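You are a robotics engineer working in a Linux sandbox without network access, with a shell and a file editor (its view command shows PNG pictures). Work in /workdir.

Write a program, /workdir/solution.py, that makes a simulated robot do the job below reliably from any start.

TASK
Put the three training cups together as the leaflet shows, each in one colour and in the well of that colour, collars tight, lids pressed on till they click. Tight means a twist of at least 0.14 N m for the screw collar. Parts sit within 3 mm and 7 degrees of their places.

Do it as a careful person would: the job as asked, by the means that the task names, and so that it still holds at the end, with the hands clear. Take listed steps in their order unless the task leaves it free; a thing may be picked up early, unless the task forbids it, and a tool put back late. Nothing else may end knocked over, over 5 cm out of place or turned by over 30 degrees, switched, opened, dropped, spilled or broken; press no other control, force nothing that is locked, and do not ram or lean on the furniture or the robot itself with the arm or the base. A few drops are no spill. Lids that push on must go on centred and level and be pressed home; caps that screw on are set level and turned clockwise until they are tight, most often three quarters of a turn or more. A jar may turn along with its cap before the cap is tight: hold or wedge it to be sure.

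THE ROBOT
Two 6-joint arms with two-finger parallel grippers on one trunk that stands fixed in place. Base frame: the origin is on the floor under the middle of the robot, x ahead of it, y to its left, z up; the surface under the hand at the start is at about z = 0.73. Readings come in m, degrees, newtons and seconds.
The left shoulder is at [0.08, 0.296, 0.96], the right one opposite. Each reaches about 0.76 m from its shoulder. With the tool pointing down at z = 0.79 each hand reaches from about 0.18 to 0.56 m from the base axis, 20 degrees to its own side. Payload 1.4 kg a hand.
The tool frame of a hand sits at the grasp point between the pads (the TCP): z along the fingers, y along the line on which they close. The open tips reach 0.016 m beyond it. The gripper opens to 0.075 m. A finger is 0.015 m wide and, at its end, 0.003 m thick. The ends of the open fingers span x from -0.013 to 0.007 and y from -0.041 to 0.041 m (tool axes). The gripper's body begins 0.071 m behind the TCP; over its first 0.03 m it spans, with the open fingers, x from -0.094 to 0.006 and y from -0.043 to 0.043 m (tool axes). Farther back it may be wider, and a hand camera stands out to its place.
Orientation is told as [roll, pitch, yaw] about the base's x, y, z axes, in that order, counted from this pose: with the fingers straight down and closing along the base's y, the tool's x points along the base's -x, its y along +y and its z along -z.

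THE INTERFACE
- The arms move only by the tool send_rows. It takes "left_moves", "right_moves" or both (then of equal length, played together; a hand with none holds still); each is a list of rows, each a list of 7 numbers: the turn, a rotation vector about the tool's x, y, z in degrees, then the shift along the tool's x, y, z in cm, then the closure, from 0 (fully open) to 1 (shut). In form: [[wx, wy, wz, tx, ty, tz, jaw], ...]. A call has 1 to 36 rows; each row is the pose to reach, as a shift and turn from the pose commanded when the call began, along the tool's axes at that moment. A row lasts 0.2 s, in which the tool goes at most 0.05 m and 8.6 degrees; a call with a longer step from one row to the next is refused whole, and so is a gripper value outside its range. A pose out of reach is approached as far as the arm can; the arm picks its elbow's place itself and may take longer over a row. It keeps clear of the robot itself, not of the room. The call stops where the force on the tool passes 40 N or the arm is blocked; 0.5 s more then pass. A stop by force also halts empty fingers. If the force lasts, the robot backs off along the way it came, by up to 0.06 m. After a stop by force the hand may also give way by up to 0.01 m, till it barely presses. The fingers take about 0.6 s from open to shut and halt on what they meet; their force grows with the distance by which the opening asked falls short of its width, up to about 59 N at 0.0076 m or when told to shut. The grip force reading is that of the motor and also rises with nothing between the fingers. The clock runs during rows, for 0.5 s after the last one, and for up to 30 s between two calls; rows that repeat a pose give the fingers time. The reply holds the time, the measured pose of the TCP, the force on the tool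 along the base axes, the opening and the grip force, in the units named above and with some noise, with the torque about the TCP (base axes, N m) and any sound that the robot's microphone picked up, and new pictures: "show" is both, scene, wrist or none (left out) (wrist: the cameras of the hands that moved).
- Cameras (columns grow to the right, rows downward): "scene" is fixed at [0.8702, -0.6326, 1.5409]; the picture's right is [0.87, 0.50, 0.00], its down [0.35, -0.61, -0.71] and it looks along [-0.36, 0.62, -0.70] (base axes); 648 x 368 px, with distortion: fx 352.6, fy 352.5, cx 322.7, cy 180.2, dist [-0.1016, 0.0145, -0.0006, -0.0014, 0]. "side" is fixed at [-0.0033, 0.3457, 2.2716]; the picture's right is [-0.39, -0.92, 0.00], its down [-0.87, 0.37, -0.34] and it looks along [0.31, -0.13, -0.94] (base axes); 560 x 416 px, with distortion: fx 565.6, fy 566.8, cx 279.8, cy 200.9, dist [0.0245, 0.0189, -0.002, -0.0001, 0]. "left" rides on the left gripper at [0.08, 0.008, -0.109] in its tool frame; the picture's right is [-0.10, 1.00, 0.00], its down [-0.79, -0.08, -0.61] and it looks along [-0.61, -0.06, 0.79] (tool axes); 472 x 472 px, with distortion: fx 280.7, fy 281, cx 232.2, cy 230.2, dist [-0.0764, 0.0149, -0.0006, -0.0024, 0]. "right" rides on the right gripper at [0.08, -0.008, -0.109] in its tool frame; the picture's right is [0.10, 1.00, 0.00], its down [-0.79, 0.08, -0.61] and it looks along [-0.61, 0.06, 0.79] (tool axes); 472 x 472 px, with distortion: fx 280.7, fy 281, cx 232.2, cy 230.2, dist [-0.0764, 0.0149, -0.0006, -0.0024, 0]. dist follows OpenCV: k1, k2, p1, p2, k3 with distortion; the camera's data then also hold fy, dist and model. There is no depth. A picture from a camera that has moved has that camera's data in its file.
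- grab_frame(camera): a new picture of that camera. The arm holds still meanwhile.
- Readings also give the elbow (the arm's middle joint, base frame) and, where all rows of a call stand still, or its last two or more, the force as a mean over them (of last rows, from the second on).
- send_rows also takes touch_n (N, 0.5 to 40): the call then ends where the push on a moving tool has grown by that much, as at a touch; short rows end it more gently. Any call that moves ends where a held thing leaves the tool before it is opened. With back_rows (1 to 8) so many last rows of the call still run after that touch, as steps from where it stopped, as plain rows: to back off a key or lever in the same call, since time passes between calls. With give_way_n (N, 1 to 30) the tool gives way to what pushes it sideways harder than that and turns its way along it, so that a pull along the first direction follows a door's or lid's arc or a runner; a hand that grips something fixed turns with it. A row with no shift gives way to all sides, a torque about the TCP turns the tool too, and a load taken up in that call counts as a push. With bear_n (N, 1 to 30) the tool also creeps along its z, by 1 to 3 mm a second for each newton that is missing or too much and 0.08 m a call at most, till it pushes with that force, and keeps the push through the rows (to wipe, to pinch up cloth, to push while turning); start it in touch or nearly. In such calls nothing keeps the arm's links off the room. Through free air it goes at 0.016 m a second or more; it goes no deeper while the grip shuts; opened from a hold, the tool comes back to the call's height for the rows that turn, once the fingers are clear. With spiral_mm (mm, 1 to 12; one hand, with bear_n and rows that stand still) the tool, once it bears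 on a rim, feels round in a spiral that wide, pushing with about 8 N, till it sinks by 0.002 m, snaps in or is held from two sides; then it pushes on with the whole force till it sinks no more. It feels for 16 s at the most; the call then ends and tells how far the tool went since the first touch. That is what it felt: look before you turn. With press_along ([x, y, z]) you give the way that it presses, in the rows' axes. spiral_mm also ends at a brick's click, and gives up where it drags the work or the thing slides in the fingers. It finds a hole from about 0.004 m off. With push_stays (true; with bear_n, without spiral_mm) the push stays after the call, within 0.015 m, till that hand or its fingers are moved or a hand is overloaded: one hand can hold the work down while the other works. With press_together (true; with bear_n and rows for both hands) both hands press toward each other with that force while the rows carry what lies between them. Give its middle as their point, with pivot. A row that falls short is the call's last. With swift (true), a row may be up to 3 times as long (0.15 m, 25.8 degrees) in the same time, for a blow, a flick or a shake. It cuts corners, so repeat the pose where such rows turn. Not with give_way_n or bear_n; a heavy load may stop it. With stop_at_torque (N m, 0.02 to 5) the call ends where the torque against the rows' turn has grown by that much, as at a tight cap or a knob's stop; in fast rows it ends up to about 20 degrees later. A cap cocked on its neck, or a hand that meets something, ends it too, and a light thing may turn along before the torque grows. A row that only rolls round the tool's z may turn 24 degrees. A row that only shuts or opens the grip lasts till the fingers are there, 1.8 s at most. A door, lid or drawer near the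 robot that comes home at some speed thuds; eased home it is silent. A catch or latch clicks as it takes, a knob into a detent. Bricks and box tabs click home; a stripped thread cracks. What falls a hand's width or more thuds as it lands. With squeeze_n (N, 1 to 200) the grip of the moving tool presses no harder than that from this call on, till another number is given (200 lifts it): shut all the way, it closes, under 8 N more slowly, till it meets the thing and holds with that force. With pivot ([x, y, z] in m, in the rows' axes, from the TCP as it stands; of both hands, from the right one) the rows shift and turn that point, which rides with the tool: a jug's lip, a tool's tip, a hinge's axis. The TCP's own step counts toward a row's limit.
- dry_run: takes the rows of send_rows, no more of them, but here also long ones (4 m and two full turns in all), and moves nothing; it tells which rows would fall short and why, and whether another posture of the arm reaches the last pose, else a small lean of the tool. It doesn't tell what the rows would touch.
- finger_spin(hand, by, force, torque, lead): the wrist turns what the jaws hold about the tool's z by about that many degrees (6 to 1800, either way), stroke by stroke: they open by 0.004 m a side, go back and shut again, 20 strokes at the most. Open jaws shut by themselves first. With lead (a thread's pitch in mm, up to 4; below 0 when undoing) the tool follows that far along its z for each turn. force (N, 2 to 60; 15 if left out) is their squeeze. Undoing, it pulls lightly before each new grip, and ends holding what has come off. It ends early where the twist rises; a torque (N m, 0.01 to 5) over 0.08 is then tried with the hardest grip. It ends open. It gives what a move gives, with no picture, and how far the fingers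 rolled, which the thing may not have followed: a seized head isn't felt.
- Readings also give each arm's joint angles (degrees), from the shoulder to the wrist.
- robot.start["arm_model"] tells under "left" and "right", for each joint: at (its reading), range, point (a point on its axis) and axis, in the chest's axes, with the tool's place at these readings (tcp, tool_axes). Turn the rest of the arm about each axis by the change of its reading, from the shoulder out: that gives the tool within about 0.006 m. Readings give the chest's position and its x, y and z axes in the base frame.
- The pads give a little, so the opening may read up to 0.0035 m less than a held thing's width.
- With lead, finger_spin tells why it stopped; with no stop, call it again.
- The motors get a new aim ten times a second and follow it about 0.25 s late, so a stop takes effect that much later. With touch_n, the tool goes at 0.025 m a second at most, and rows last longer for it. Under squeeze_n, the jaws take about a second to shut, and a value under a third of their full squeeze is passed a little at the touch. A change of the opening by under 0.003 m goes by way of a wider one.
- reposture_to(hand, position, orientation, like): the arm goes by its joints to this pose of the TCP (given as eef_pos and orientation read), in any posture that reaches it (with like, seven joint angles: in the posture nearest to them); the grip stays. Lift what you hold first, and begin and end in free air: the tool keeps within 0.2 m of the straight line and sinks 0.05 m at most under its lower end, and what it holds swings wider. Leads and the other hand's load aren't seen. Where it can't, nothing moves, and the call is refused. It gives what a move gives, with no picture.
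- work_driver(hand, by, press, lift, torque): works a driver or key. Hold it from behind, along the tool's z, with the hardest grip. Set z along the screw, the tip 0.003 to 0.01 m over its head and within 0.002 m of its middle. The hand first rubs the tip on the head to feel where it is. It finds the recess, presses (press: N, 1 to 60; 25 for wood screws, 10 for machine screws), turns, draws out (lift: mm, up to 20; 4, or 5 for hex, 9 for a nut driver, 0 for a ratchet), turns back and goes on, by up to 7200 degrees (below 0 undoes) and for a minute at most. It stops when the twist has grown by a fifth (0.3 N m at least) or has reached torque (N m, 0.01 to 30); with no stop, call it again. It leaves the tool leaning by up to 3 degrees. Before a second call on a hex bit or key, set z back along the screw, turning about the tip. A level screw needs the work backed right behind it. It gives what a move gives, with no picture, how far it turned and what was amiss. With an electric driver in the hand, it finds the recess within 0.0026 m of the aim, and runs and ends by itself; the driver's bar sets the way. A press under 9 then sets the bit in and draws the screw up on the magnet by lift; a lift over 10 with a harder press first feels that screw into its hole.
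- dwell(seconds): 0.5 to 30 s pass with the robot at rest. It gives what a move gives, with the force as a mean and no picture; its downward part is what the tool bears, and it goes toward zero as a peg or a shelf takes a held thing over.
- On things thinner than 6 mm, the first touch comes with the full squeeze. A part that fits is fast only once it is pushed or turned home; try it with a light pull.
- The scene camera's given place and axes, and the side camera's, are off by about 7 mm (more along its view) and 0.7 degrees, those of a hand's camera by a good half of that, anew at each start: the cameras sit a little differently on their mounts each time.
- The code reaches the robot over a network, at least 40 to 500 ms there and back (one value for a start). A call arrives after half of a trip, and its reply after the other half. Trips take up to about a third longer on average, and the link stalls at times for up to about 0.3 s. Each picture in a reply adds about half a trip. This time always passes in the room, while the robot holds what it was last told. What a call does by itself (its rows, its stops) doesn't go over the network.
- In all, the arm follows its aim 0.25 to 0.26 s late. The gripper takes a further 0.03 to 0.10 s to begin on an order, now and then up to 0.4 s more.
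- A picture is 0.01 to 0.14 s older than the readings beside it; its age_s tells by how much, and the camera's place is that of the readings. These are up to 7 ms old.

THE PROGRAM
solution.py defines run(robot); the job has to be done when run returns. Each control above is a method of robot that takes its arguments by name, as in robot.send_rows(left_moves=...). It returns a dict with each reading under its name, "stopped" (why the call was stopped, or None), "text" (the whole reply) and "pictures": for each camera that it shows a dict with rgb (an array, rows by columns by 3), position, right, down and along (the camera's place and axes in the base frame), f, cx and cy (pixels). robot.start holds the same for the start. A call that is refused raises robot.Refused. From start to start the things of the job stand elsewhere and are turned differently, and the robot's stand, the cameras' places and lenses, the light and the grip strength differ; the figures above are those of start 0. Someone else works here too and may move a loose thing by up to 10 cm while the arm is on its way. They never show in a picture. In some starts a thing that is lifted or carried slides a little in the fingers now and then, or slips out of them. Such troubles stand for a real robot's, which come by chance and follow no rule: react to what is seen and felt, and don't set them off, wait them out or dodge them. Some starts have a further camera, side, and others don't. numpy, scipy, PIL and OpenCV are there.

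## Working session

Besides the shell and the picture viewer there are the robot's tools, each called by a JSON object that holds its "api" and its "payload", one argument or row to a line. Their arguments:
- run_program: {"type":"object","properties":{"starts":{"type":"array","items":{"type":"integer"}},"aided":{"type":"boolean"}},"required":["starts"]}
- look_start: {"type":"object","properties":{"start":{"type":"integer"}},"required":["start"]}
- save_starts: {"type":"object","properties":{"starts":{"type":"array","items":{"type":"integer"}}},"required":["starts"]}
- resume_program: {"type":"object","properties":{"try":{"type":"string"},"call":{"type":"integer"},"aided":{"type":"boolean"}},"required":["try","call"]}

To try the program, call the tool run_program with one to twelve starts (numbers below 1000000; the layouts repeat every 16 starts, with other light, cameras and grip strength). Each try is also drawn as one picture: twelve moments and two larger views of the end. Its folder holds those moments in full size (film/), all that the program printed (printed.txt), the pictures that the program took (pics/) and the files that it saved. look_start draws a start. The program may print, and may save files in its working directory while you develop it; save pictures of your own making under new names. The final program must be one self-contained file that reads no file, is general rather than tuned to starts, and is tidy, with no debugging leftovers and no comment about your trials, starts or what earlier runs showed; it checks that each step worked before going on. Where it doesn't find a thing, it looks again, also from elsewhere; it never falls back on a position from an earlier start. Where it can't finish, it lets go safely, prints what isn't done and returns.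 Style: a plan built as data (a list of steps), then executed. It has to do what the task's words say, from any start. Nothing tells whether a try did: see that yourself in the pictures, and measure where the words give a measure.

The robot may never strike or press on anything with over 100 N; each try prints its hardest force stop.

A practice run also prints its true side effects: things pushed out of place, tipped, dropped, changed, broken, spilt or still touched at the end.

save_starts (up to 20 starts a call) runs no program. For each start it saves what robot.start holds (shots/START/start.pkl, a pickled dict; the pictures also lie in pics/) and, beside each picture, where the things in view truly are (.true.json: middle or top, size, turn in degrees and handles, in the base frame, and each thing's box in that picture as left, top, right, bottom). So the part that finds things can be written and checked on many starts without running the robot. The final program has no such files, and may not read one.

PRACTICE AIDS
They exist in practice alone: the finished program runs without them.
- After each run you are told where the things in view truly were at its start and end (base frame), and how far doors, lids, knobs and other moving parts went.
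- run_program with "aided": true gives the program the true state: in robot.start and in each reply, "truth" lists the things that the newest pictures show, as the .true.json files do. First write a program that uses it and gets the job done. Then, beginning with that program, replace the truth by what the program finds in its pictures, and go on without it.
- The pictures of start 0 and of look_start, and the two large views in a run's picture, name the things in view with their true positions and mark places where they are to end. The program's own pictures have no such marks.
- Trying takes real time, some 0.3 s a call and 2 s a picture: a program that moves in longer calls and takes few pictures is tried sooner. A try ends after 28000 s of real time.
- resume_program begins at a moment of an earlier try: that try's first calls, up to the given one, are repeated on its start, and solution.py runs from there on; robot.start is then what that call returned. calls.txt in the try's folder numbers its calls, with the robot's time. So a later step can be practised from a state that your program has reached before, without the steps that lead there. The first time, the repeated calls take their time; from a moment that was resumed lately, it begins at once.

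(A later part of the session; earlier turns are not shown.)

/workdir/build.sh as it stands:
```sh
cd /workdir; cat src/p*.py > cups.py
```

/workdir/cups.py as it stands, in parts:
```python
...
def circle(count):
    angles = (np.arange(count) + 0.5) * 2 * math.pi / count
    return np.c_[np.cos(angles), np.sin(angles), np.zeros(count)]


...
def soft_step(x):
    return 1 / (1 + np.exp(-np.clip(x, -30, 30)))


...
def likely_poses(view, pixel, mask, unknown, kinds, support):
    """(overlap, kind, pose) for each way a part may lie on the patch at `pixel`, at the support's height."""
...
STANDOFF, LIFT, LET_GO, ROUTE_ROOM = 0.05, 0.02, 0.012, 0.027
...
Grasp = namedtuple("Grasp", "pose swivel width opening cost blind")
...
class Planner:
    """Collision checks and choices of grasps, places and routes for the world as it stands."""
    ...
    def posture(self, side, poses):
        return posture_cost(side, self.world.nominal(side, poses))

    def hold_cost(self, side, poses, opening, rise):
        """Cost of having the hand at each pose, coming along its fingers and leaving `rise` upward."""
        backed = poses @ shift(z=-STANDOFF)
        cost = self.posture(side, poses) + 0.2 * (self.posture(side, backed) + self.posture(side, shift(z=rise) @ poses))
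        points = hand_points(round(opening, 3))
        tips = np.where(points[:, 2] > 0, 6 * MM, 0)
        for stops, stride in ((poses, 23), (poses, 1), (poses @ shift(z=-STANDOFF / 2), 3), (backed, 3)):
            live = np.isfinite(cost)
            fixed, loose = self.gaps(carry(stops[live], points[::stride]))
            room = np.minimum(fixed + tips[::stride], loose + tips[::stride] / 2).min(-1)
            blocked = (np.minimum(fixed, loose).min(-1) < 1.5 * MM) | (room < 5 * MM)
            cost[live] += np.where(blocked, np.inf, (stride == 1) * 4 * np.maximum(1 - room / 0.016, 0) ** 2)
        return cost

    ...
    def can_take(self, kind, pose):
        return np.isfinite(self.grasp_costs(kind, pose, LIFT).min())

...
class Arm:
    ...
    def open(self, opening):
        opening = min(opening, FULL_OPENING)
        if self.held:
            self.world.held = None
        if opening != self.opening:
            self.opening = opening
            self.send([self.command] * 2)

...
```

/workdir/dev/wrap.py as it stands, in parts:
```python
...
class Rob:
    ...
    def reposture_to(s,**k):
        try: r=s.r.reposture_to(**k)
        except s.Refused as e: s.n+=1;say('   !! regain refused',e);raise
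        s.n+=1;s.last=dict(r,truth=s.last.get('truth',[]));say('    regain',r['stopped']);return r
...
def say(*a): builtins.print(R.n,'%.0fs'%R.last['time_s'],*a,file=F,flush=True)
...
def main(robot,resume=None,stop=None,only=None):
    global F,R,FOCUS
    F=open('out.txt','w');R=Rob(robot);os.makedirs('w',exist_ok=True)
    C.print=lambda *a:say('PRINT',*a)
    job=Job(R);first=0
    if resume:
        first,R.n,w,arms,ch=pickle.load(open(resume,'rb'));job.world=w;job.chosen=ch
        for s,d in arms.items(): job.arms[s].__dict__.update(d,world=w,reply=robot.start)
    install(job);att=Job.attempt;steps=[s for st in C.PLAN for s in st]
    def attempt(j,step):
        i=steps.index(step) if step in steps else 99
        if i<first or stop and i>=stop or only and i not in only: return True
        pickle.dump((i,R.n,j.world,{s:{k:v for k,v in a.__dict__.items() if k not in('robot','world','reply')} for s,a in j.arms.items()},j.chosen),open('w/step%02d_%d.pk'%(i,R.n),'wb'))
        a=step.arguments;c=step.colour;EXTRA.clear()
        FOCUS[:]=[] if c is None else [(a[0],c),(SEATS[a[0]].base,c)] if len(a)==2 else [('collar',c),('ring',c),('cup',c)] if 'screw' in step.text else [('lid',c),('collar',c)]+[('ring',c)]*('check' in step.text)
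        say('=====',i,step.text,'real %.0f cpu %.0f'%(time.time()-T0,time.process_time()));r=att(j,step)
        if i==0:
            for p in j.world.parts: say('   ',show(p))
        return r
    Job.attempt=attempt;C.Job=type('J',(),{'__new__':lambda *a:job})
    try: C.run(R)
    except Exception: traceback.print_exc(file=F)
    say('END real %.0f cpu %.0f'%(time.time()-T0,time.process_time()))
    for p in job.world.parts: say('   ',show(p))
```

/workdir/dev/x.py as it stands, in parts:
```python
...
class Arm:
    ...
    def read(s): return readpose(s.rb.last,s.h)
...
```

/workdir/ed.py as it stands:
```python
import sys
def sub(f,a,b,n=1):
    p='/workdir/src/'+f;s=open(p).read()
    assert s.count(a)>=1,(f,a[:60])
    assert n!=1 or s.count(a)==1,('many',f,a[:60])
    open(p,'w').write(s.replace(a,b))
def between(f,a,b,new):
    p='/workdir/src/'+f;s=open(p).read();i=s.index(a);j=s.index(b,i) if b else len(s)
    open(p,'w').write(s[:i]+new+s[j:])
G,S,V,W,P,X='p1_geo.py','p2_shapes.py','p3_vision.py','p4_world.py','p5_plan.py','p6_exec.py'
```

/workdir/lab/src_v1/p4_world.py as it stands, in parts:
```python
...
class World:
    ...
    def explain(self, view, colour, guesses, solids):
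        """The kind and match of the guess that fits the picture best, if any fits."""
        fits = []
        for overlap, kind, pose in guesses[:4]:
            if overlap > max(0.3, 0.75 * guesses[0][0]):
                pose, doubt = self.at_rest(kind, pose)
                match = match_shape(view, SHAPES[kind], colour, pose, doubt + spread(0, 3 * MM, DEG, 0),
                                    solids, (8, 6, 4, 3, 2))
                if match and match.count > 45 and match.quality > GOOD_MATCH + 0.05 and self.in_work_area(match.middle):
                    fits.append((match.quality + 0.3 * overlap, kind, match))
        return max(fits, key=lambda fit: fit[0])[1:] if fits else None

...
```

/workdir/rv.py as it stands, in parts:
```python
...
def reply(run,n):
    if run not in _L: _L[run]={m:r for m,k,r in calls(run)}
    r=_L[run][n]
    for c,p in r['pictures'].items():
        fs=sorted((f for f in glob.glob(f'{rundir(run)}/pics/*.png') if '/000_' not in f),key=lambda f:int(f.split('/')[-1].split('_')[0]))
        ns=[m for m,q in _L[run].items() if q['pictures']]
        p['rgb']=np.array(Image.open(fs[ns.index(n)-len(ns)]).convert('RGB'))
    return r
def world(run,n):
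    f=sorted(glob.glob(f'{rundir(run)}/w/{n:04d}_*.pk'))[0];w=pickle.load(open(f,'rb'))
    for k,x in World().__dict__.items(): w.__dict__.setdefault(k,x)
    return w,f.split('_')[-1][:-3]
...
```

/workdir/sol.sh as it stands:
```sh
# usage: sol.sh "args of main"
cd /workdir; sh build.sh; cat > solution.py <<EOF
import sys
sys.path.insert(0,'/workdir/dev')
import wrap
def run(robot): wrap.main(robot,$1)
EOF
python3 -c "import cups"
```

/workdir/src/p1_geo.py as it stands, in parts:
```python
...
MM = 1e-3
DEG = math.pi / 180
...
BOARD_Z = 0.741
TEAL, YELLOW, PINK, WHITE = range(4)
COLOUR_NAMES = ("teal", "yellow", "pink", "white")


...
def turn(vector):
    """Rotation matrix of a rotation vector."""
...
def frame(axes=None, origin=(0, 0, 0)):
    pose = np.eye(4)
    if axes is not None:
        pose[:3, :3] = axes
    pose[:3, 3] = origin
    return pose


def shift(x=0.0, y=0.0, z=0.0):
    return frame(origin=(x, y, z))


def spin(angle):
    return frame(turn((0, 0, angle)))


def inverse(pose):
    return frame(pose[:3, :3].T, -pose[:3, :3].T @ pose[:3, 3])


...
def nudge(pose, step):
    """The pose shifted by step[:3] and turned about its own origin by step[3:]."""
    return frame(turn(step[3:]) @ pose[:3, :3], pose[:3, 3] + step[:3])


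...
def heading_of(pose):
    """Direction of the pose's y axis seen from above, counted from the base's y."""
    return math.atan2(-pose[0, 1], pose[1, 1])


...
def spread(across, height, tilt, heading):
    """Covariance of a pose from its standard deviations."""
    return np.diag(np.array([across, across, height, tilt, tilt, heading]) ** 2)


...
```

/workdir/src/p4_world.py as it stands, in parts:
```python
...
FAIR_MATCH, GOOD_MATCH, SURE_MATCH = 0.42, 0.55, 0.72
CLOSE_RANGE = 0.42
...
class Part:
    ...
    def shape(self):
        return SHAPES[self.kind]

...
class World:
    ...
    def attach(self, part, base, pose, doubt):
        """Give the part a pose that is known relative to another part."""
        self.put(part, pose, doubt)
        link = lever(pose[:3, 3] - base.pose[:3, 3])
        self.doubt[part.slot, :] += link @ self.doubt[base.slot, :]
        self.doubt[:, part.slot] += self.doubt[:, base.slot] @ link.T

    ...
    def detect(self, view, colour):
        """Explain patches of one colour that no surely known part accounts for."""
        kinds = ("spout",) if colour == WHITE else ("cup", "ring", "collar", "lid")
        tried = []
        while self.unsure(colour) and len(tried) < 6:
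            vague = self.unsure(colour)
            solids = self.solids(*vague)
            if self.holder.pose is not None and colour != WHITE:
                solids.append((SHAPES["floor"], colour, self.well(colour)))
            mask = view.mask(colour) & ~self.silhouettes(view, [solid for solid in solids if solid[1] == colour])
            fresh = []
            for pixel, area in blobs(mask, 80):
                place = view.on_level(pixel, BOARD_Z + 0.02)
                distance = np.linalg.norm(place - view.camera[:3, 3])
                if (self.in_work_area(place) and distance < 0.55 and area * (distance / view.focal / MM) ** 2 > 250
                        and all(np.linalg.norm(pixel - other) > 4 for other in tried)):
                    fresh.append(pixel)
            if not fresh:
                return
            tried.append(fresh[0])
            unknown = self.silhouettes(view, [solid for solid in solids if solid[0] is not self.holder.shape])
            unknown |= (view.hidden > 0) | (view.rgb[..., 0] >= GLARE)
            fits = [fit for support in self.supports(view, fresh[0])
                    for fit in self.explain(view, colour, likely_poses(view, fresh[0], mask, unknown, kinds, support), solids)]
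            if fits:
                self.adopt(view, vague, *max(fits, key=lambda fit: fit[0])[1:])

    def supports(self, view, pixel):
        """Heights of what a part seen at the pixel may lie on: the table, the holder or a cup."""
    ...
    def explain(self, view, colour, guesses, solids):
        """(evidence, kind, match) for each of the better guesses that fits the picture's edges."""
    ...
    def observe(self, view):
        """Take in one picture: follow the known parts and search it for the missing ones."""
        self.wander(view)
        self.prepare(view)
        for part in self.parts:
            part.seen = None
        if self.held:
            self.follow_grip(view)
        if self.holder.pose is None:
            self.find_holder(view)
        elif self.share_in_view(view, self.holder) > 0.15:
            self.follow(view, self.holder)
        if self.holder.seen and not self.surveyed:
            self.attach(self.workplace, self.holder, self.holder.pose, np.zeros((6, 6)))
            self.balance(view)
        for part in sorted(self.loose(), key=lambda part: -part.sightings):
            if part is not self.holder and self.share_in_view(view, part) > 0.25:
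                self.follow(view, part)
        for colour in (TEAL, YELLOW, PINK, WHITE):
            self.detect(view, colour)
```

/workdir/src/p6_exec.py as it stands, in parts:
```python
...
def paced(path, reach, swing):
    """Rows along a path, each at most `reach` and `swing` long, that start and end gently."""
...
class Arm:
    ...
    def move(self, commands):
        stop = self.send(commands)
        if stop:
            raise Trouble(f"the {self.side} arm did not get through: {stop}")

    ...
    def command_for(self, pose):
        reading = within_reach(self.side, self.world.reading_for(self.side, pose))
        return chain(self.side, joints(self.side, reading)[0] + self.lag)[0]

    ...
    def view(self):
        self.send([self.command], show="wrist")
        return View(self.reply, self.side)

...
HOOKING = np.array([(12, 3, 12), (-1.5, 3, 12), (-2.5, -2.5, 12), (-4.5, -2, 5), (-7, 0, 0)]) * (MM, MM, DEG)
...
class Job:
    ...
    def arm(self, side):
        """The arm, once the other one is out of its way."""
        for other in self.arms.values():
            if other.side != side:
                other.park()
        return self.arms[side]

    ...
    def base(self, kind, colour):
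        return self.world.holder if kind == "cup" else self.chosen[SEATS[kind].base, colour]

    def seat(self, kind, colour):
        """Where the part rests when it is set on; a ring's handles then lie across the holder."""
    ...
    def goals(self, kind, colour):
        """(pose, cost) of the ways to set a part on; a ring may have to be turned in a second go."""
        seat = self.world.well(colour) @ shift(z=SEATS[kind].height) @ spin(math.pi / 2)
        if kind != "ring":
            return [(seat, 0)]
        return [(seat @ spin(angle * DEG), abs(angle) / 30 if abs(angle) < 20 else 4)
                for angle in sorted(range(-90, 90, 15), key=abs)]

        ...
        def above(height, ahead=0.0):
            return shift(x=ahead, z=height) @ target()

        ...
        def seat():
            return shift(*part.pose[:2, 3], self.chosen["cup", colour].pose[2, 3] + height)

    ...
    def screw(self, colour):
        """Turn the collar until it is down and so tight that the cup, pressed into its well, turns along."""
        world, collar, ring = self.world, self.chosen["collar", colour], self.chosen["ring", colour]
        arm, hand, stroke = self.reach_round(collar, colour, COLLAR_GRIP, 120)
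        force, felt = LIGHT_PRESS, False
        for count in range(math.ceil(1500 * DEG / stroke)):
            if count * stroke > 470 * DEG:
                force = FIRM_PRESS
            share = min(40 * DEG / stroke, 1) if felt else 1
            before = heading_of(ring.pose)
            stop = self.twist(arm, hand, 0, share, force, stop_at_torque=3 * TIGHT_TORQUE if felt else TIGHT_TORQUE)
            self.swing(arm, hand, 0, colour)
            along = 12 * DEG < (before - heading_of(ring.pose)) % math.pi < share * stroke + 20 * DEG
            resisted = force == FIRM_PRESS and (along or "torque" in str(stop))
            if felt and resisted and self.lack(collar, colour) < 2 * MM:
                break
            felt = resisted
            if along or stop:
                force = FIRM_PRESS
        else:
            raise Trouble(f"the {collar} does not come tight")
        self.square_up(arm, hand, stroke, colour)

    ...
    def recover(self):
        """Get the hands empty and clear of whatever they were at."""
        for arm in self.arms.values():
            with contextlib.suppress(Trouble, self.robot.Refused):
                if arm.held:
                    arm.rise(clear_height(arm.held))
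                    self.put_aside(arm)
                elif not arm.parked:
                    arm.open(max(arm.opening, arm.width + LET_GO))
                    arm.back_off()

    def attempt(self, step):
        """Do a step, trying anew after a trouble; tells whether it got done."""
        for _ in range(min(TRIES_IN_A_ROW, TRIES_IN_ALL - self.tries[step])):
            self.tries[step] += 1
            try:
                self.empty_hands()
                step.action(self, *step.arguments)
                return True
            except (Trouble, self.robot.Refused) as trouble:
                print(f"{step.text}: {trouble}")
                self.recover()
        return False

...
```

```bash
cd /workdir; cat src/p3_vision.py; awk 'length>120{print FILENAME": "FNR": "length}' src/p*.py | wc -l; python3 -m pyflakes cups.py 2>&1 | head
```

```text
# ---------------------------------------------------------------- pictures

# A finger's outline as the hand camera sees it (tool axes; y counts from the pad).
FINGER = np.array([(6, 23.7, -50), (5.8, 7.6, -10.7), (6.2, 2.5, 16), (5.5, 0, 16),
                   (-6.5, 0, 16), (-35.7, 0, -25), (-70, 0, -50)]) * MM
GRIPPER_BODY_ROW = 0.71
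EDGE_NOISE = 0.6
BOARD_CHROMA = np.array([0.11, -0.19])
GLARE = 243

Outline = namedtuple("Outline", "pose points tangents outwards silhouette colours")
Edges = namedtuple("Edges", "points rays normals weights silhouette counted")
Match = namedtuple("Match", "pose quality count information pull middle")


def soft_step(x):
    return 1 / (1 + np.exp(-np.clip(x, -30, 30)))


def sample(image, places):
    places = places.astype(np.float32)
    return cv2.remap(image, places[..., 0], places[..., 1], cv2.INTER_LINEAR, borderMode=cv2.BORDER_REPLICATE)


def finger_outline(opening, sign):
    return (FINGER + (0, opening / 2, 0)) * (1, sign, 1)


def peak_offsets(strength, score, steps):
    """For each row: the sub-pixel place of its best scoring peak, and that peak's column."""
    rows, best = np.arange(len(score)), score.argmax(1)
    before, top, after = (strength[rows, best + k] for k in range(3))
    bend = np.minimum(before - 2 * top + after, -1e-6)
    return steps[best] + 0.5 * np.clip(0.5 * (before - after) / bend, -0.5, 0.5), best


class View:
    """One picture of a hand camera, with the readings that belong to it."""

    def __init__(self, reply, side):
        picture = reply["pictures"][side]
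        self.side, self.reading = side, tool_reading(reply, side)
        self.opening = reply[side + "_gripper_width"]
        self.rgb = np.asarray(picture["rgb"], np.float32)
        self.height, self.width = self.rgb.shape[:2]
        self.focal = picture["f"]
        self.matrix = np.array([[self.focal, 0, picture["cx"]],
                                [0, picture.get("fy", self.focal), picture["cy"]], [0, 0, 1]])
        self.distortion = np.array(picture.get("dist", np.zeros(5)), float)
        u, _, v = np.linalg.svd(np.c_[picture["right"], picture["down"], picture["along"]])
        self.stated_mount = inverse(self.reading) @ frame(u @ v, picture["position"])
        self.tool = self.camera = self.hidden = self.colours = None
        red, green, blue = cv2.split(np.log(cv2.GaussianBlur(self.rgb, (0, 0), 0.6) + 12))
        self.chroma = cv2.merge([red - green, blue - green])

    def classify(self, board_chroma):
        """How teal, yellow, pink and white each pixel is; above zero means it has that colour."""
        red, blue = cv2.split(self.chroma + np.float32(BOARD_CHROMA - board_chroma))
        pink = red + 0.9 * blue
        self.colours = cv2.merge([np.minimum(-pink, 0.15 - red) - 0.27, -blue - 1.25 * np.maximum(red, 0) - 0.22,
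                                  pink - 0.25, 2 * (0.085 - cv2.magnitude(red - 0.045, blue + 0.055))])

    def mask(self, colour):
        mask = (self.colours[..., colour] > 0) & (self.hidden == 0)
        if colour == WHITE:
            mask &= (self.rgb[..., 1] > 45) & (self.rgb[..., 0] < GLARE)
            mask = cv2.morphologyEx(mask.astype(np.uint8), cv2.MORPH_OPEN, np.ones((4, 4), np.uint8)) > 0
        return mask

    def pixels(self, points):
        """Pixel places of points in the camera's frame."""
        depth = np.maximum(points[:, 2], MM)
        x, y = np.clip(points[:, 0] / depth, -1.6, 1.6), np.clip(points[:, 1] / depth, -1.6, 1.6)
        k1, k2, p1, p2, k3 = self.distortion
        square = x * x + y * y
        gain = 1 + square * (k1 + square * (k2 + square * k3))
        bent = np.stack([x * gain + 2 * p1 * x * y + p2 * (square + 2 * x * x),
                         y * gain + 2 * p2 * x * y + p1 * (square + 2 * y * y)], 1)
        return bent * np.diag(self.matrix)[:2] + self.matrix[:2, 2]

    def project(self, points):
        return self.pixels(carry(inverse(self.camera), points))

    def rays(self, pixels):
        """Points at depth 1 (x and y only) behind the pixels."""
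        flat = np.asarray(pixels, float).reshape(-1, 1, 2)
        return cv2.undistortPointsIter(flat, self.matrix, self.distortion, None, None, (3, 12, 1e-6)).reshape(-1, 2)

    def on_level(self, pixel, level):
        """Where the pixel's ray meets a level; far away if it never does."""
        ray = self.camera[:3, :3] @ np.r_[self.rays(pixel)[0], 1]
        return self.camera[:3, 3] + ray * (level - self.camera[2, 3]) / min(ray[2], -0.01)

    def hide_gripper(self, mount):
        self.hidden = np.zeros((self.height, self.width), np.uint8)
        self.hidden[int(GRIPPER_BODY_ROW * self.height):] = 1
        for sign in (1, -1):
            corners = self.pixels(carry(inverse(mount), finger_outline(self.opening, sign)))
            cv2.fillPoly(self.hidden, [np.round(corners).astype(np.int32)], 1)
        self.hidden = cv2.dilate(self.hidden, np.ones((5, 5), np.uint8))

    def shows(self, points):
        """Which points, in the camera's frame, lie in the picture and clear of the gripper."""
        pixels = self.pixels(points)
        shown = (points[:, 2] > 0.03) & (pixels > 3).all(1) & (pixels < (self.width - 4, self.height - 4)).all(1)
        shown[shown] = self.hidden[pixels[shown, 1].astype(int), pixels[shown, 0].astype(int)] == 0
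        return shown

    def profiles(self, image, pixels, normals, steps):
        """Values of the image across each edge, averaged a little along it."""
        places = pixels[:, None] + steps[:, None] * normals[:, None]
        aside = (normals[:, ::-1] * (1, -1))[:, None]
        return (sample(image, places) + sample(image, places + aside) + sample(image, places - aside)) / 3

    def lines(self, pixels, normals):
        """Edge lines through the pixels, undistorted: their rays and their normals in pixels."""
        rays = self.rays(pixels)
        run = unit(self.rays(pixels + normals[:, ::-1] * (1, -1)) - rays)
        return rays, run[:, ::-1] * (-self.focal, self.focal)

    def outline(self, shape, colour, pose, others):
        """The part of the shape's outline that nothing hides."""
        local = inverse(self.camera) @ pose
        eye = inverse(local)[:3, 3]
        outline = shape.outline(eye, colour)
        shown = self.shows(carry(local, outline[0]))
        point, tangent, normal, silhouette, tint = (column[shown] for column in outline)
        sight = unit(eye - point)
        out = unit(cross(tangent, sight))
        out *= np.sign((out * normal).sum(1))[:, None]
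        seen = ~blocks(shape, point + 0.5 * MM * (out + sight) + 0.3 * MM * normal, sight)
        for other, other_colour, other_pose in others:
            into = inverse(other_pose) @ pose
            back = sight @ into[:3, :3].T
            for margin in (-MM, MM):
                seen[seen] = ~blocks(other, carry(into, (point + margin * out)[seen]), back[seen], np.linalg.norm(eye))
            if other_colour == colour:
                edge = seen & silhouette
                silhouette[edge] = ~blocks(other, carry(into, (point + MM * out)[edge]), -back[edge])
        if colour is not None:
            edge = seen & silhouette
            silhouette[edge] = ~blocks(shape, (point + 1.2 * MM * out)[edge], -sight[edge])
        return Outline(pose, *(column[seen] for column in (point, tangent, out, silhouette, tint)))

    def edges(self, outline, pose, reach):
        """Picture edges within `reach` pixels of the outline, put at the pose."""
        _, point, tangent, out, silhouette, tint = outline
        if len(point) < 12:
            return None
        local = inverse(self.camera) @ pose
        pixels = self.pixels(carry(local, point))
        normals = unit(self.pixels(carry(local, point + 0.1 * MM * tangent)) - pixels)[:, ::-1] * (1, -1)
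        normals *= np.sign((normals * (self.pixels(carry(local, point + 0.1 * MM * out)) - pixels)).sum(1))[:, None]
        steps = np.arange(-reach - 2, reach + 2.01, 0.5)
        colours = self.profiles(self.rgb, pixels, normals, steps)
        change = colours[:, 2:] - colours[:, :-2]
        change = np.linalg.norm(change - 0.45 * change.mean(2, keepdims=True), axis=2)
        strength = change[:, 2:-2] / 2 + (change[:, 1:-3] + change[:, 3:-1]) / 4
        rows = np.arange(len(point))
        member = sample(self.colours, pixels[:, None] + steps[:, None] * normals[:, None])[rows, :, tint]
        inner, outer = member[:, :-8], member[:, 8:]
        if tint[0] == WHITE:
            fitting = np.where(silhouette[:, None], np.clip(0.45 + 4 * (inner - outer), 0.05, 1), 0.7)
            fitting *= soft_step((inner + 0.55) / 0.08)
        else:
            fitting = np.where(silhouette[:, None], np.clip(6 * (inner - outer), 0, 1) * soft_step((inner + 0.15) / 0.03),
                               soft_step(np.maximum(inner, outer) / 0.03))
            fitting[tint < 0] = 1
        middle = strength[:, 1:-1]
        fitting *= (middle >= strength[:, :-2]) & (middle > strength[:, 2:])
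        steps = steps[4:-4]
        places, best = peak_offsets(strength, np.sqrt(middle) * fitting * np.exp(-0.5 * (steps / reach) ** 2), steps)
        top = middle[rows, best] ** 2
        weights = np.minimum(1.5 * fitting[rows, best], 1) * top / (top + 20)
        rays, normals = self.lines(pixels + places[:, None] * normals, normals)
        return Edges(point, rays, normals, weights, silhouette, np.where(silhouette, 1.0, 0.3))


def misfit(edges, pose, camera):
    """Pixel distances of the outline from its edges, and their slopes for a nudge of the pose."""
    arms = edges.points @ pose[:3, :3].T
    seen = carry(inverse(camera), arms + pose[:3, 3])
    rays = seen[:, :2] / seen[:, 2:]
    slope = np.c_[edges.normals, -(rays * edges.normals).sum(1)] / seen[:, 2:] @ camera[:3, :3].T
    return ((rays - edges.rays) * edges.normals).sum(1), np.c_[slope, cross(arms, slope)]


def align(find_edges, pose, doubt, camera, reaches):
    """Move a pose, within its covariance `doubt`, until its outline lies on the picture's edges."""
    start, prior = pose, np.linalg.inv(doubt)
    for reach in reaches:
        edges = find_edges(pose, reach)
        if edges is None:
            return None
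        for stage in range(4):
            error, slope = misfit(edges, pose, camera)
            width = 0.4 + reach / (2 + stage)
            weights = edges.weights * edges.counted / (EDGE_NOISE * (1 + (error / width) ** 2)) ** 2
            information, pull = slope.T @ (slope * weights[:, None]), -slope.T @ (weights * error)
            step = np.linalg.solve(information + prior, pull - prior @ offset(pose, start))
            pose, error, pull = nudge(pose, step), error + slope @ step, pull - information @ step
    found = edges.weights * np.exp(-0.5 * (error / 0.9) ** 2)
    return Match(pose, found @ edges.counted / edges.counted.sum(), edges.counted.sum(), information, pull,
                 carry(pose, edges.points).mean(0))


def match_shape(view, shape, colour, pose, doubt, others, reaches):
    """Fit a shape to the picture; `others` are (shape, colour, pose) of what may hide it."""
    def sight(other, other_pose):
        ray = carry(other_pose, other.centre[None])[0] - view.camera[:3, 3]
        return unit(ray), math.asin(min(1.0, other.radius / np.linalg.norm(ray)))

    ray, size = sight(shape, pose)
    near = []
    for other in others:
        other_ray, other_size = sight(other[0], other[2])
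        if ray @ other_ray > math.cos(size + other_size):
            near.append(other)
    outline = view.outline(shape, colour, pose, near)

    def find_edges(at, reach):
        nonlocal outline
        step = offset(at, outline.pose)
        if np.linalg.norm(step[:3]) > 4 * MM or np.linalg.norm(step[3:]) > 3 * DEG:
            outline = view.outline(shape, colour, at, near)
        return view.edges(outline, at, reach)

    return align(find_edges, pose, doubt, view.camera, reaches)


def find_mount(view):
    """The camera's true seat on its hand, from the outline of the fingers."""
    brightness = view.rgb.mean(2)
    points, tangents, signs = [], [], []
    for sign in (1, -1):
        corners = finger_outline(view.opening, sign)[:-1]
        for a, b in zip(corners, corners[1:]):
            for point in along(a, b, 2.5 * MM):
                points.append(point)
                tangents.append(unit(b - a))
                signs.append(sign)
    points, tangents, signs = np.array(points), np.array(tangents), np.array(signs)

    def find_edges(tool, reach):
        pixels = view.pixels(carry(tool, points))
        normals = unit(view.pixels(carry(tool, points + 0.1 * MM * tangents)) - pixels)[:, ::-1] * (-1, 1)
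        normals *= signs[:, None]
        steps = np.arange(-reach - 1, reach + 1.01, 0.5)
        values = view.profiles(brightness, pixels, normals, steps)
        rise = values[:, 2:] - values[:, :-2]
        middle, steps = rise[:, 1:-1], steps[2:-2]
        score = middle / (values[:, 2:-2] + 10) * (middle >= rise[:, 2:]) * (middle >= rise[:, :-2])
        places, best = peak_offsets(rise, score * np.exp(-0.5 * (steps / reach) ** 2), steps)
        top = np.maximum(middle[np.arange(len(best)), best], 0) ** 2
        rays, normals = view.lines(pixels + places[:, None] * normals, normals)
        return Edges(points, rays, normals, top / (top + 36), signs > 0, np.ones(len(points)))

    tool = inverse(view.stated_mount)
    about = lever(tool[:3, 3])
    doubt = about @ spread(3 * MM, 4 * MM, 0.25 * DEG, 0.25 * DEG) @ about.T
    match = align(find_edges, tool, doubt, np.eye(4), (20, 16, 12, 8, 6, 4, 3, 3))
    return inverse(match.pose), match.quality


def steady_mount(views):
    """The camera's seat as the clearer of several pictures have it."""
    found = sorted(map(find_mount, views), key=lambda entry: -entry[1])
    mounts = [mount for mount, quality in found if quality > 0.75 * found[0][1]]
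    return nudge(mounts[0], np.median([offset(mount, mounts[0]) for mount in mounts], 0))


def stamp(view, shape, pose, corner, size, scale):
    """The shape's silhouette on a grid of `size` cells of `scale` pixels that begins at `corner`."""
    cells = np.clip((view.project(carry(pose, shape.cloud)) - corner) / scale + 0.5, 0, size - 1).astype(int)
    image = np.zeros((size, size), np.float32)
    image[cells[:, 1], cells[:, 0]] = 1
    image = cv2.morphologyEx(image, cv2.MORPH_CLOSE, np.ones((3, 3), np.uint8))
    return image * cv2.blur(image, (3, 3)) ** 1.5


def blobs(mask, least):
    """Middles and areas of the mask's patches, largest first."""
    joined = cv2.dilate(mask.astype(np.uint8), np.ones((3, 3), np.uint8))
    _, _, stats, middles = cv2.connectedComponentsWithStats(joined)
    areas = stats[:, cv2.CC_STAT_AREA]
    return [(middles[i], areas[i]) for i in np.argsort(-areas) if i > 0 and areas[i] >= least]


def likely_poses(view, pixel, mask, unknown, kinds, support):
    """(overlap, kind, pose) for each way a part may lie on the patch at `pixel`, at the support's height."""
    size, slack = 64, 11
    middle = view.on_level(pixel, support + 0.025)
    scale = 2.8 * MM * view.focal / carry(inverse(view.camera), middle[None])[0, 2]
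    corner = pixel - scale * size / 2
    ticks = np.roll(np.arange(size), slack) * scale
    places = np.stack(np.meshgrid(ticks + corner[0], ticks + corner[1]), -1).astype(np.float32)
    patch = cv2.remap(mask.astype(np.float32), places, None, cv2.INTER_LINEAR)
    known = np.maximum(patch, 1 - cv2.remap(unknown.astype(np.float32), places, None, cv2.INTER_LINEAR, borderValue=1))
    patch, known = fft.rfft2(patch), fft.rfft2(known)
    guesses = []
    for kind in kinds:
        shape = SHAPES[kind]
        for tilt, count, span, usual in LIES[kind]:
            pose = resting(kind, tilt * DEG, 0, support)
            level = carry(pose, shape.centre[None])[0, 2]
            poses = [spin(heading) @ pose for heading in np.arange(count) * span * DEG / count]
            place = shift(*view.on_level(pixel, level)[:2])
            stamps = np.array([stamp(view, shape, place @ pose, corner, size, scale) for pose in poses])
            halos = np.array([cv2.dilate(np.sign(image), np.ones((9, 9), np.uint8)) for image in stamps])
            inner, outer = fft.rfft2(stamps).conj(), fft.rfft2(halos).conj()
            common, visible, around = (fft.irfft2(product)[:, :2 * slack + 1, :2 * slack + 1]
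                                       for product in (patch * inner, known * inner, patch * outer))
            unseen = stamps.sum((1, 2), keepdims=True) - visible
            overlap = common / (visible + around - common + 0.25 * unseen + 5)
            for i in np.argsort(-overlap.max((1, 2)))[:2]:
                _, score, _, cell = cv2.minMaxLoc(overlap[i].copy())
                place = view.on_level(pixel + (np.array(cell) - slack) * scale, level)
                guesses.append((score * (1 if usual else 0.85), kind, shift(*place[:2]) @ poses[i]))
    return guesses

16
python3.13: No module named pyflakes
```

```bash
cd /workdir; sh build.sh; awk 'length>120{print FILENAME":"FNR": "$0}' src/p*.py; python3 - <<'EOF'
import re,ast,collections
s=open('cups.py').read();t=ast.parse(s)
words=collections.Counter(re.findall(r'[A-Za-z_]\w*',s))
names=set()
for n in ast.walk(t):
    if isinstance(n,(ast.FunctionDef,ast.ClassDef)): names.add(n.name)
    if isinstance(n,ast.Name) and isinstance(n.ctx,ast.Store): names.add(n.id)
    if isinstance(n,ast.Attribute) and isinstance(n.ctx,ast.Store): names.add(n.attr)
    if isinstance(n,ast.arg): names.add(n.arg)
print('used once:',[n for n in names if words[n]<2])
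for f in ast.walk(t):
    if isinstance(f,ast.FunctionDef):
        st={n.id for n in ast.walk(f) if isinstance(n,ast.Name) and isinstance(n.ctx,ast.Store)}|{a.arg for a in f.args.args}
        ld={n.id for n in ast.walk(f) if isinstance(n,ast.Name) and isinstance(n.ctx,ast.Load)}
        u=st-ld-{'_','self'}
        if u: print(f.name,u)
EOF
```

```text
src/p3_vision.py:167:             fitting = np.where(silhouette[:, None], np.clip(6 * (inner - outer), 0, 1) * soft_step((inner + 0.15) / 0.03),
src/p4_world.py:195:         return (np.linalg.norm(match.middle - view.camera[:3, 3]) < CLOSE_RANGE and match.count > (80 if part.fitted else 60)
src/p4_world.py:290:         quality, _, _, match = fit(self.grip, self.doubt[part.slot, part.slot] + spread(MM, MM, DEG, 3 * DEG), (6, 4, 2))
src/p4_world.py:294:             slides = [*2.5 * MM * circle(6)[:, [0, 2, 1]], *(way * length * MM for way in ways for length in range(3, 28, 3))]
src/p4_world.py:374:                     for fit in self.explain(view, colour, likely_poses(view, fresh[0], mask, unknown, kinds, support), solids)]
src/p5_plan.py:101:     return (z > 0.86) & (z - 0.08 * np.sin(pitch) > 0.85) & (np.hypot(np.maximum(ahead, 0), np.maximum(above, 0)) > 0.06)
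src/p5_plan.py:150:         cost = self.posture(side, poses) + 0.2 * (self.posture(side, backed) + self.posture(side, shift(z=rise) @ poses))
src/p5_plan.py:253:                 grasp = Grasp(*(column[keys[i]] for column in options))._replace(pose=poses[i], swivel=swivels[i] @ twists[i, :3, :3])
src/p6_exec.py:82:                 self.reply = self.robot.reposture_to(hand=self.side, position=command[:3, 3].tolist(), orientation=angles.tolist(),
src/p6_exec.py:273:         return shift(*over) @ spin(heading_of(world.holder.pose if world.holder.pose is not None else world.board) + math.pi / 2)
src/p6_exec.py:292:         self.world.attach(part, self.base(part.kind, colour), pose, spread(play, MM if home else 0.3 * MM, 0.3 * DEG, 2 * DEG))
src/p6_exec.py:360:             return [nudge(above(seat.entry + height, ahead), np.array([0, seat.hook * aside, 0, -tilt, 0, 0]) * low_side)
src/p6_exec.py:443:             if (other is not world.holder and not other.fitted and Planner(world, part, other).can_take(part.kind, part.pose)
src/p6_exec.py:466:         cups = [(kind, self.goals(kind, colour)[0][0]) for kind in ("cup", "ring", "lid") for colour in (TEAL, YELLOW, PINK)]
src/p6_exec.py:469:             poses += [part.pose @ shift(z=-0.051) @ frame(turn((0, tilt * DEG, 0))) @ shift(z=0.051) for tilt in (65, -65)]
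src/p6_exec.py:546:         arm.move(paced([arm.command, *(arm.command_for(hand(s)) for s in np.linspace(now, share, 21))], 0.03, 7.5 * DEG))
used once: ['__str__']
outline {'colour', 'eye'}
screw {'world'}
```

```bash
cd /workdir; cat > e1.py <<'EOF'
from ed import *
sub(V,'''            fitting = np.where(silhouette[:, None], np.clip(6 * (inner - outer), 0, 1) * soft_step((inner + 0.15) / 0.03),
                               soft_step(np.maximum(inner, outer) / 0.03))
''','''            border = np.clip(6 * (inner - outer), 0, 1) * soft_step((inner + 0.15) / 0.03)
            fitting = np.where(silhouette[:, None], border, soft_step(np.maximum(inner, outer) / 0.03))
''')
sub(W,'''        return (np.linalg.norm(match.middle - view.camera[:3, 3]) < CLOSE_RANGE and match.count > (80 if part.fitted else 60)
                and match.quality > (0.68 if part.fitted else GOOD_MATCH))
''','''        count, quality = (80, 0.68) if part.fitted else (60, GOOD_MATCH)
        close = np.linalg.norm(match.middle - view.camera[:3, 3]) < CLOSE_RANGE
        return close and match.count > count and match.quality > quality
''')
sub(W,'''        quality, _, _, match = fit(self.grip, self.doubt[part.slot, part.slot] + spread(MM, MM, DEG, 3 * DEG), (6, 4, 2))
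''','''        doubt = self.doubt[part.slot, part.slot] + spread(MM, MM, DEG, 3 * DEG)
        quality, _, _, match = fit(self.grip, doubt, (6, 4, 2))
''')
sub(W,'''            slides = [*2.5 * MM * circle(6)[:, [0, 2, 1]], *(way * length * MM for way in ways for length in range(3, 28, 3))]
''','''            slides = [*2.5 * MM * circle(6)[:, [0, 2, 1]],
                      *(way * length * MM for way in ways for length in range(3, 28, 3))]
''')
sub(W,'''            fits = [fit for support in self.supports(view, fresh[0])
                    for fit in self.explain(view, colour, likely_poses(view, fresh[0], mask, unknown, kinds, support), solids)]
''','''            fits = []
            for support in self.supports(view, fresh[0]):
                fits += self.explain(view, colour, likely_poses(view, fresh[0], mask, unknown, kinds, support), solids)
''')
sub(P,'''    return (z > 0.86) & (z - 0.08 * np.sin(pitch) > 0.85) & (np.hypot(np.maximum(ahead, 0), np.maximum(above, 0)) > 0.06)
''','''    off_base = np.hypot(np.maximum(ahead, 0), np.maximum(above, 0)) > 0.06
    return off_base & (z > 0.86) & (z - 0.08 * np.sin(pitch) > 0.85)
''')
sub(P,'''        backed = poses @ shift(z=-STANDOFF)
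        cost = self.posture(side, poses) + 0.2 * (self.posture(side, backed) + self.posture(side, shift(z=rise) @ poses))
''','''        backed, lifted = poses @ shift(z=-STANDOFF), shift(z=rise) @ poses
        cost = self.posture(side, poses) + 0.2 * (self.posture(side, backed) + self.posture(side, lifted))
''')
sub(P,'''                grasp = Grasp(*(column[keys[i]] for column in options))._replace(pose=poses[i], swivel=swivels[i] @ twists[i, :3, :3])
''','''                grasp = Grasp(*(column[keys[i]] for column in options))
                grasp = grasp._replace(pose=poses[i], swivel=swivels[i] @ twists[i, :3, :3])
''')
sub(X,'''                self.reply = self.robot.reposture_to(hand=self.side, position=command[:3, 3].tolist(), orientation=angles.tolist(),
                                                     like=list(self.reply[self.side + "_joint angles"]))
''','''                self.reply = self.robot.reposture_to(
                    hand=self.side, position=command[:3, 3].tolist(), orientation=angles.tolist(),
                    like=list(self.reply[self.side + "_joint angles"]))
''')
sub(X,'''        return shift(*over) @ spin(heading_of(world.holder.pose if world.holder.pose is not None else world.board) + math.pi / 2)
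''','''        holder = world.board if world.holder.pose is None else world.holder.pose
        return shift(*over) @ spin(heading_of(holder) + math.pi / 2)
''')
sub(X,'''        self.world.attach(part, self.base(part.kind, colour), pose, spread(play, MM if home else 0.3 * MM, 0.3 * DEG, 2 * DEG))
''','''        doubt = spread(play, MM if home else 0.3 * MM, 0.3 * DEG, 2 * DEG)
        self.world.attach(part, self.base(part.kind, colour), pose, doubt)
''')
sub(X,'''            return [nudge(above(seat.entry + height, ahead), np.array([0, seat.hook * aside, 0, -tilt, 0, 0]) * low_side)
                    for height, aside, tilt in HOOKING]
''','''            return [nudge(above(seat.entry + height, ahead), low_side * np.r_[0, seat.hook * aside, 0, -tilt, 0, 0])
                    for height, aside, tilt in HOOKING]
''')
sub(X,'''            if (other is not world.holder and not other.fitted and Planner(world, part, other).can_take(part.kind, part.pose)
                    and Planner(world, other).can_take(other.kind, other.pose)):
''','''            if (other is not world.holder and not other.fitted
                    and Planner(world, part, other).can_take(part.kind, part.pose)
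                    and Planner(world, other).can_take(other.kind, other.pose)):
''')
sub(X,'''        cups = [(kind, self.goals(kind, colour)[0][0]) for kind in ("cup", "ring", "lid") for colour in (TEAL, YELLOW, PINK)]
''','''        cups = [(kind, self.goals(kind, colour)[0][0]) for kind in ("cup", "ring", "lid") for colour in CUP_COLOURS]
''')
sub(X,'''            poses += [part.pose @ shift(z=-0.051) @ frame(turn((0, tilt * DEG, 0))) @ shift(z=0.051) for tilt in (65, -65)]
''','''            feet = shift(z=part.shape.handle[-1, 1])
            poses += [part.pose @ feet @ frame(turn((0, tilt * DEG, 0))) @ inverse(feet) for tilt in (65, -65)]
''')
sub(X,'''        arm.move(paced([arm.command, *(arm.command_for(hand(s)) for s in np.linspace(now, share, 21))], 0.03, 7.5 * DEG))
''','''        path = [arm.command_for(hand(between)) for between in np.linspace(now, share, 21)]
        arm.move(paced([arm.command, *path], 0.03, 7.5 * DEG))
''')
sub(X,'world, collar, ring = self.world, self.chosen["collar", colour], self.chosen["ring", colour]','collar, ring = self.chosen["collar", colour], self.chosen["ring", colour]')
sub(G,'TEAL, YELLOW, PINK, WHITE = range(4)\n','TEAL, YELLOW, PINK, WHITE = range(4)\nCUP_COLOURS = (TEAL, YELLOW, PINK)\n')
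for f in (S,W,X):
    p='/workdir/src/'+f;s=open(p).read();open(p,'w').write(s.replace('(TEAL, YELLOW, PINK)','CUP_COLOURS').replace('(TEAL, YELLOW, PINK, WHITE)','(*CUP_COLOURS, WHITE)'))
sub(X,'            with contextlib.suppress(Trouble, self.robot.Refused):\n','            with contextlib.suppress(Exception):\n')
sub(X,'            except (Trouble, self.robot.Refused) as trouble:\n','            except Exception as trouble:\n')
EOF
python3 e1.py; sh build.sh; python3 -c "import cups"; awk 'length>120{print FILENAME":"FNR": "$0}' src/p*.py; grep -n "def screw" -A45 src/p6_exec.py
python3 - <<'EOF'
s=open('/workdir/dev/wrap.py').read()
s=s.replace("C.print=lambda *a:say('PRINT',*a)","C.print=lambda *a:(say('PRINT',*a),sys.exc_info()[0] not in (None,Trouble) and traceback.print_exc(file=F))")
open('/workdir/dev/wrap.py','w').write(s)
EOF
sh sol.sh ""
```

```text
562:    def screw(self, colour):
563-        """Turn the collar until it is down and so tight that the cup, pressed into its well, turns along."""
564-        collar, ring = self.chosen["collar", colour], self.chosen["ring", colour]
565-        arm, hand, stroke = self.reach_round(collar, colour, COLLAR_GRIP, 120)
566-        force, felt = LIGHT_PRESS, False
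567-        for count in range(math.ceil(1500 * DEG / stroke)):
568-            if count * stroke > 470 * DEG:
569-                force = FIRM_PRESS
570-            share = min(40 * DEG / stroke, 1) if felt else 1
571-            before = heading_of(ring.pose)
572-            stop = self.twist(arm, hand, 0, share, force, stop_at_torque=3 * TIGHT_TORQUE if felt else TIGHT_TORQUE)
573-            self.swing(arm, hand, 0, colour)
574-            along = 12 * DEG < (before - heading_of(ring.pose)) % math.pi < share * stroke + 20 * DEG
575-            resisted = force == FIRM_PRESS and (along or "torque" in str(stop))
576-            if felt and resisted and self.lack(collar, colour) < 2 * MM:
577-                break
578-            felt = resisted
579-            if along or stop:
580-                force = FIRM_PRESS
581-        else:
582-            raise Trouble(f"the {collar} does not come tight")
583-        self.square_up(arm, hand, stroke, colour)
584-
585-    def square_up(self, arm, hand, stroke, colour):
586-        """Turn the whole cup by its collar until the handles lie across the holder, and leave it."""
587-        side_view = max(np.linspace(0, 1, 13), key=lambda share: abs(math.sin(heading_of(hand(share)))))
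588-        for _ in range(6):
589-            self.swing(arm, hand, side_view, colour)
590-            if abs(self.skew(colour)) < 3 * DEG:
591-                break
592-            share = np.clip(self.skew(colour) / stroke, -1, 1)
593-            start = np.clip(side_view, max(-share, 0), min(1 - share, 1))
594-            if start != side_view:
595-                self.swing(arm, hand, start, colour)
596-            self.twist(arm, hand, start, start + share, 0)
597-        arm.back_off()
598-
599-    def press(self, colour):
600-        """Press the lid down until it clicks."""
601-        lid = self.chosen["lid", colour]
602-        arm, hand, _ = self.reach_round(lid, colour, LID_GRIP, 0)
603-        arm.settle(hand(0))
604-        arm.close(40, PINCHES["lid"][0].width * MM)
605-        rest, clicked = arm.command, False
606-        for force in (15, 22, 27, 32):
607-            if not clicked:
```

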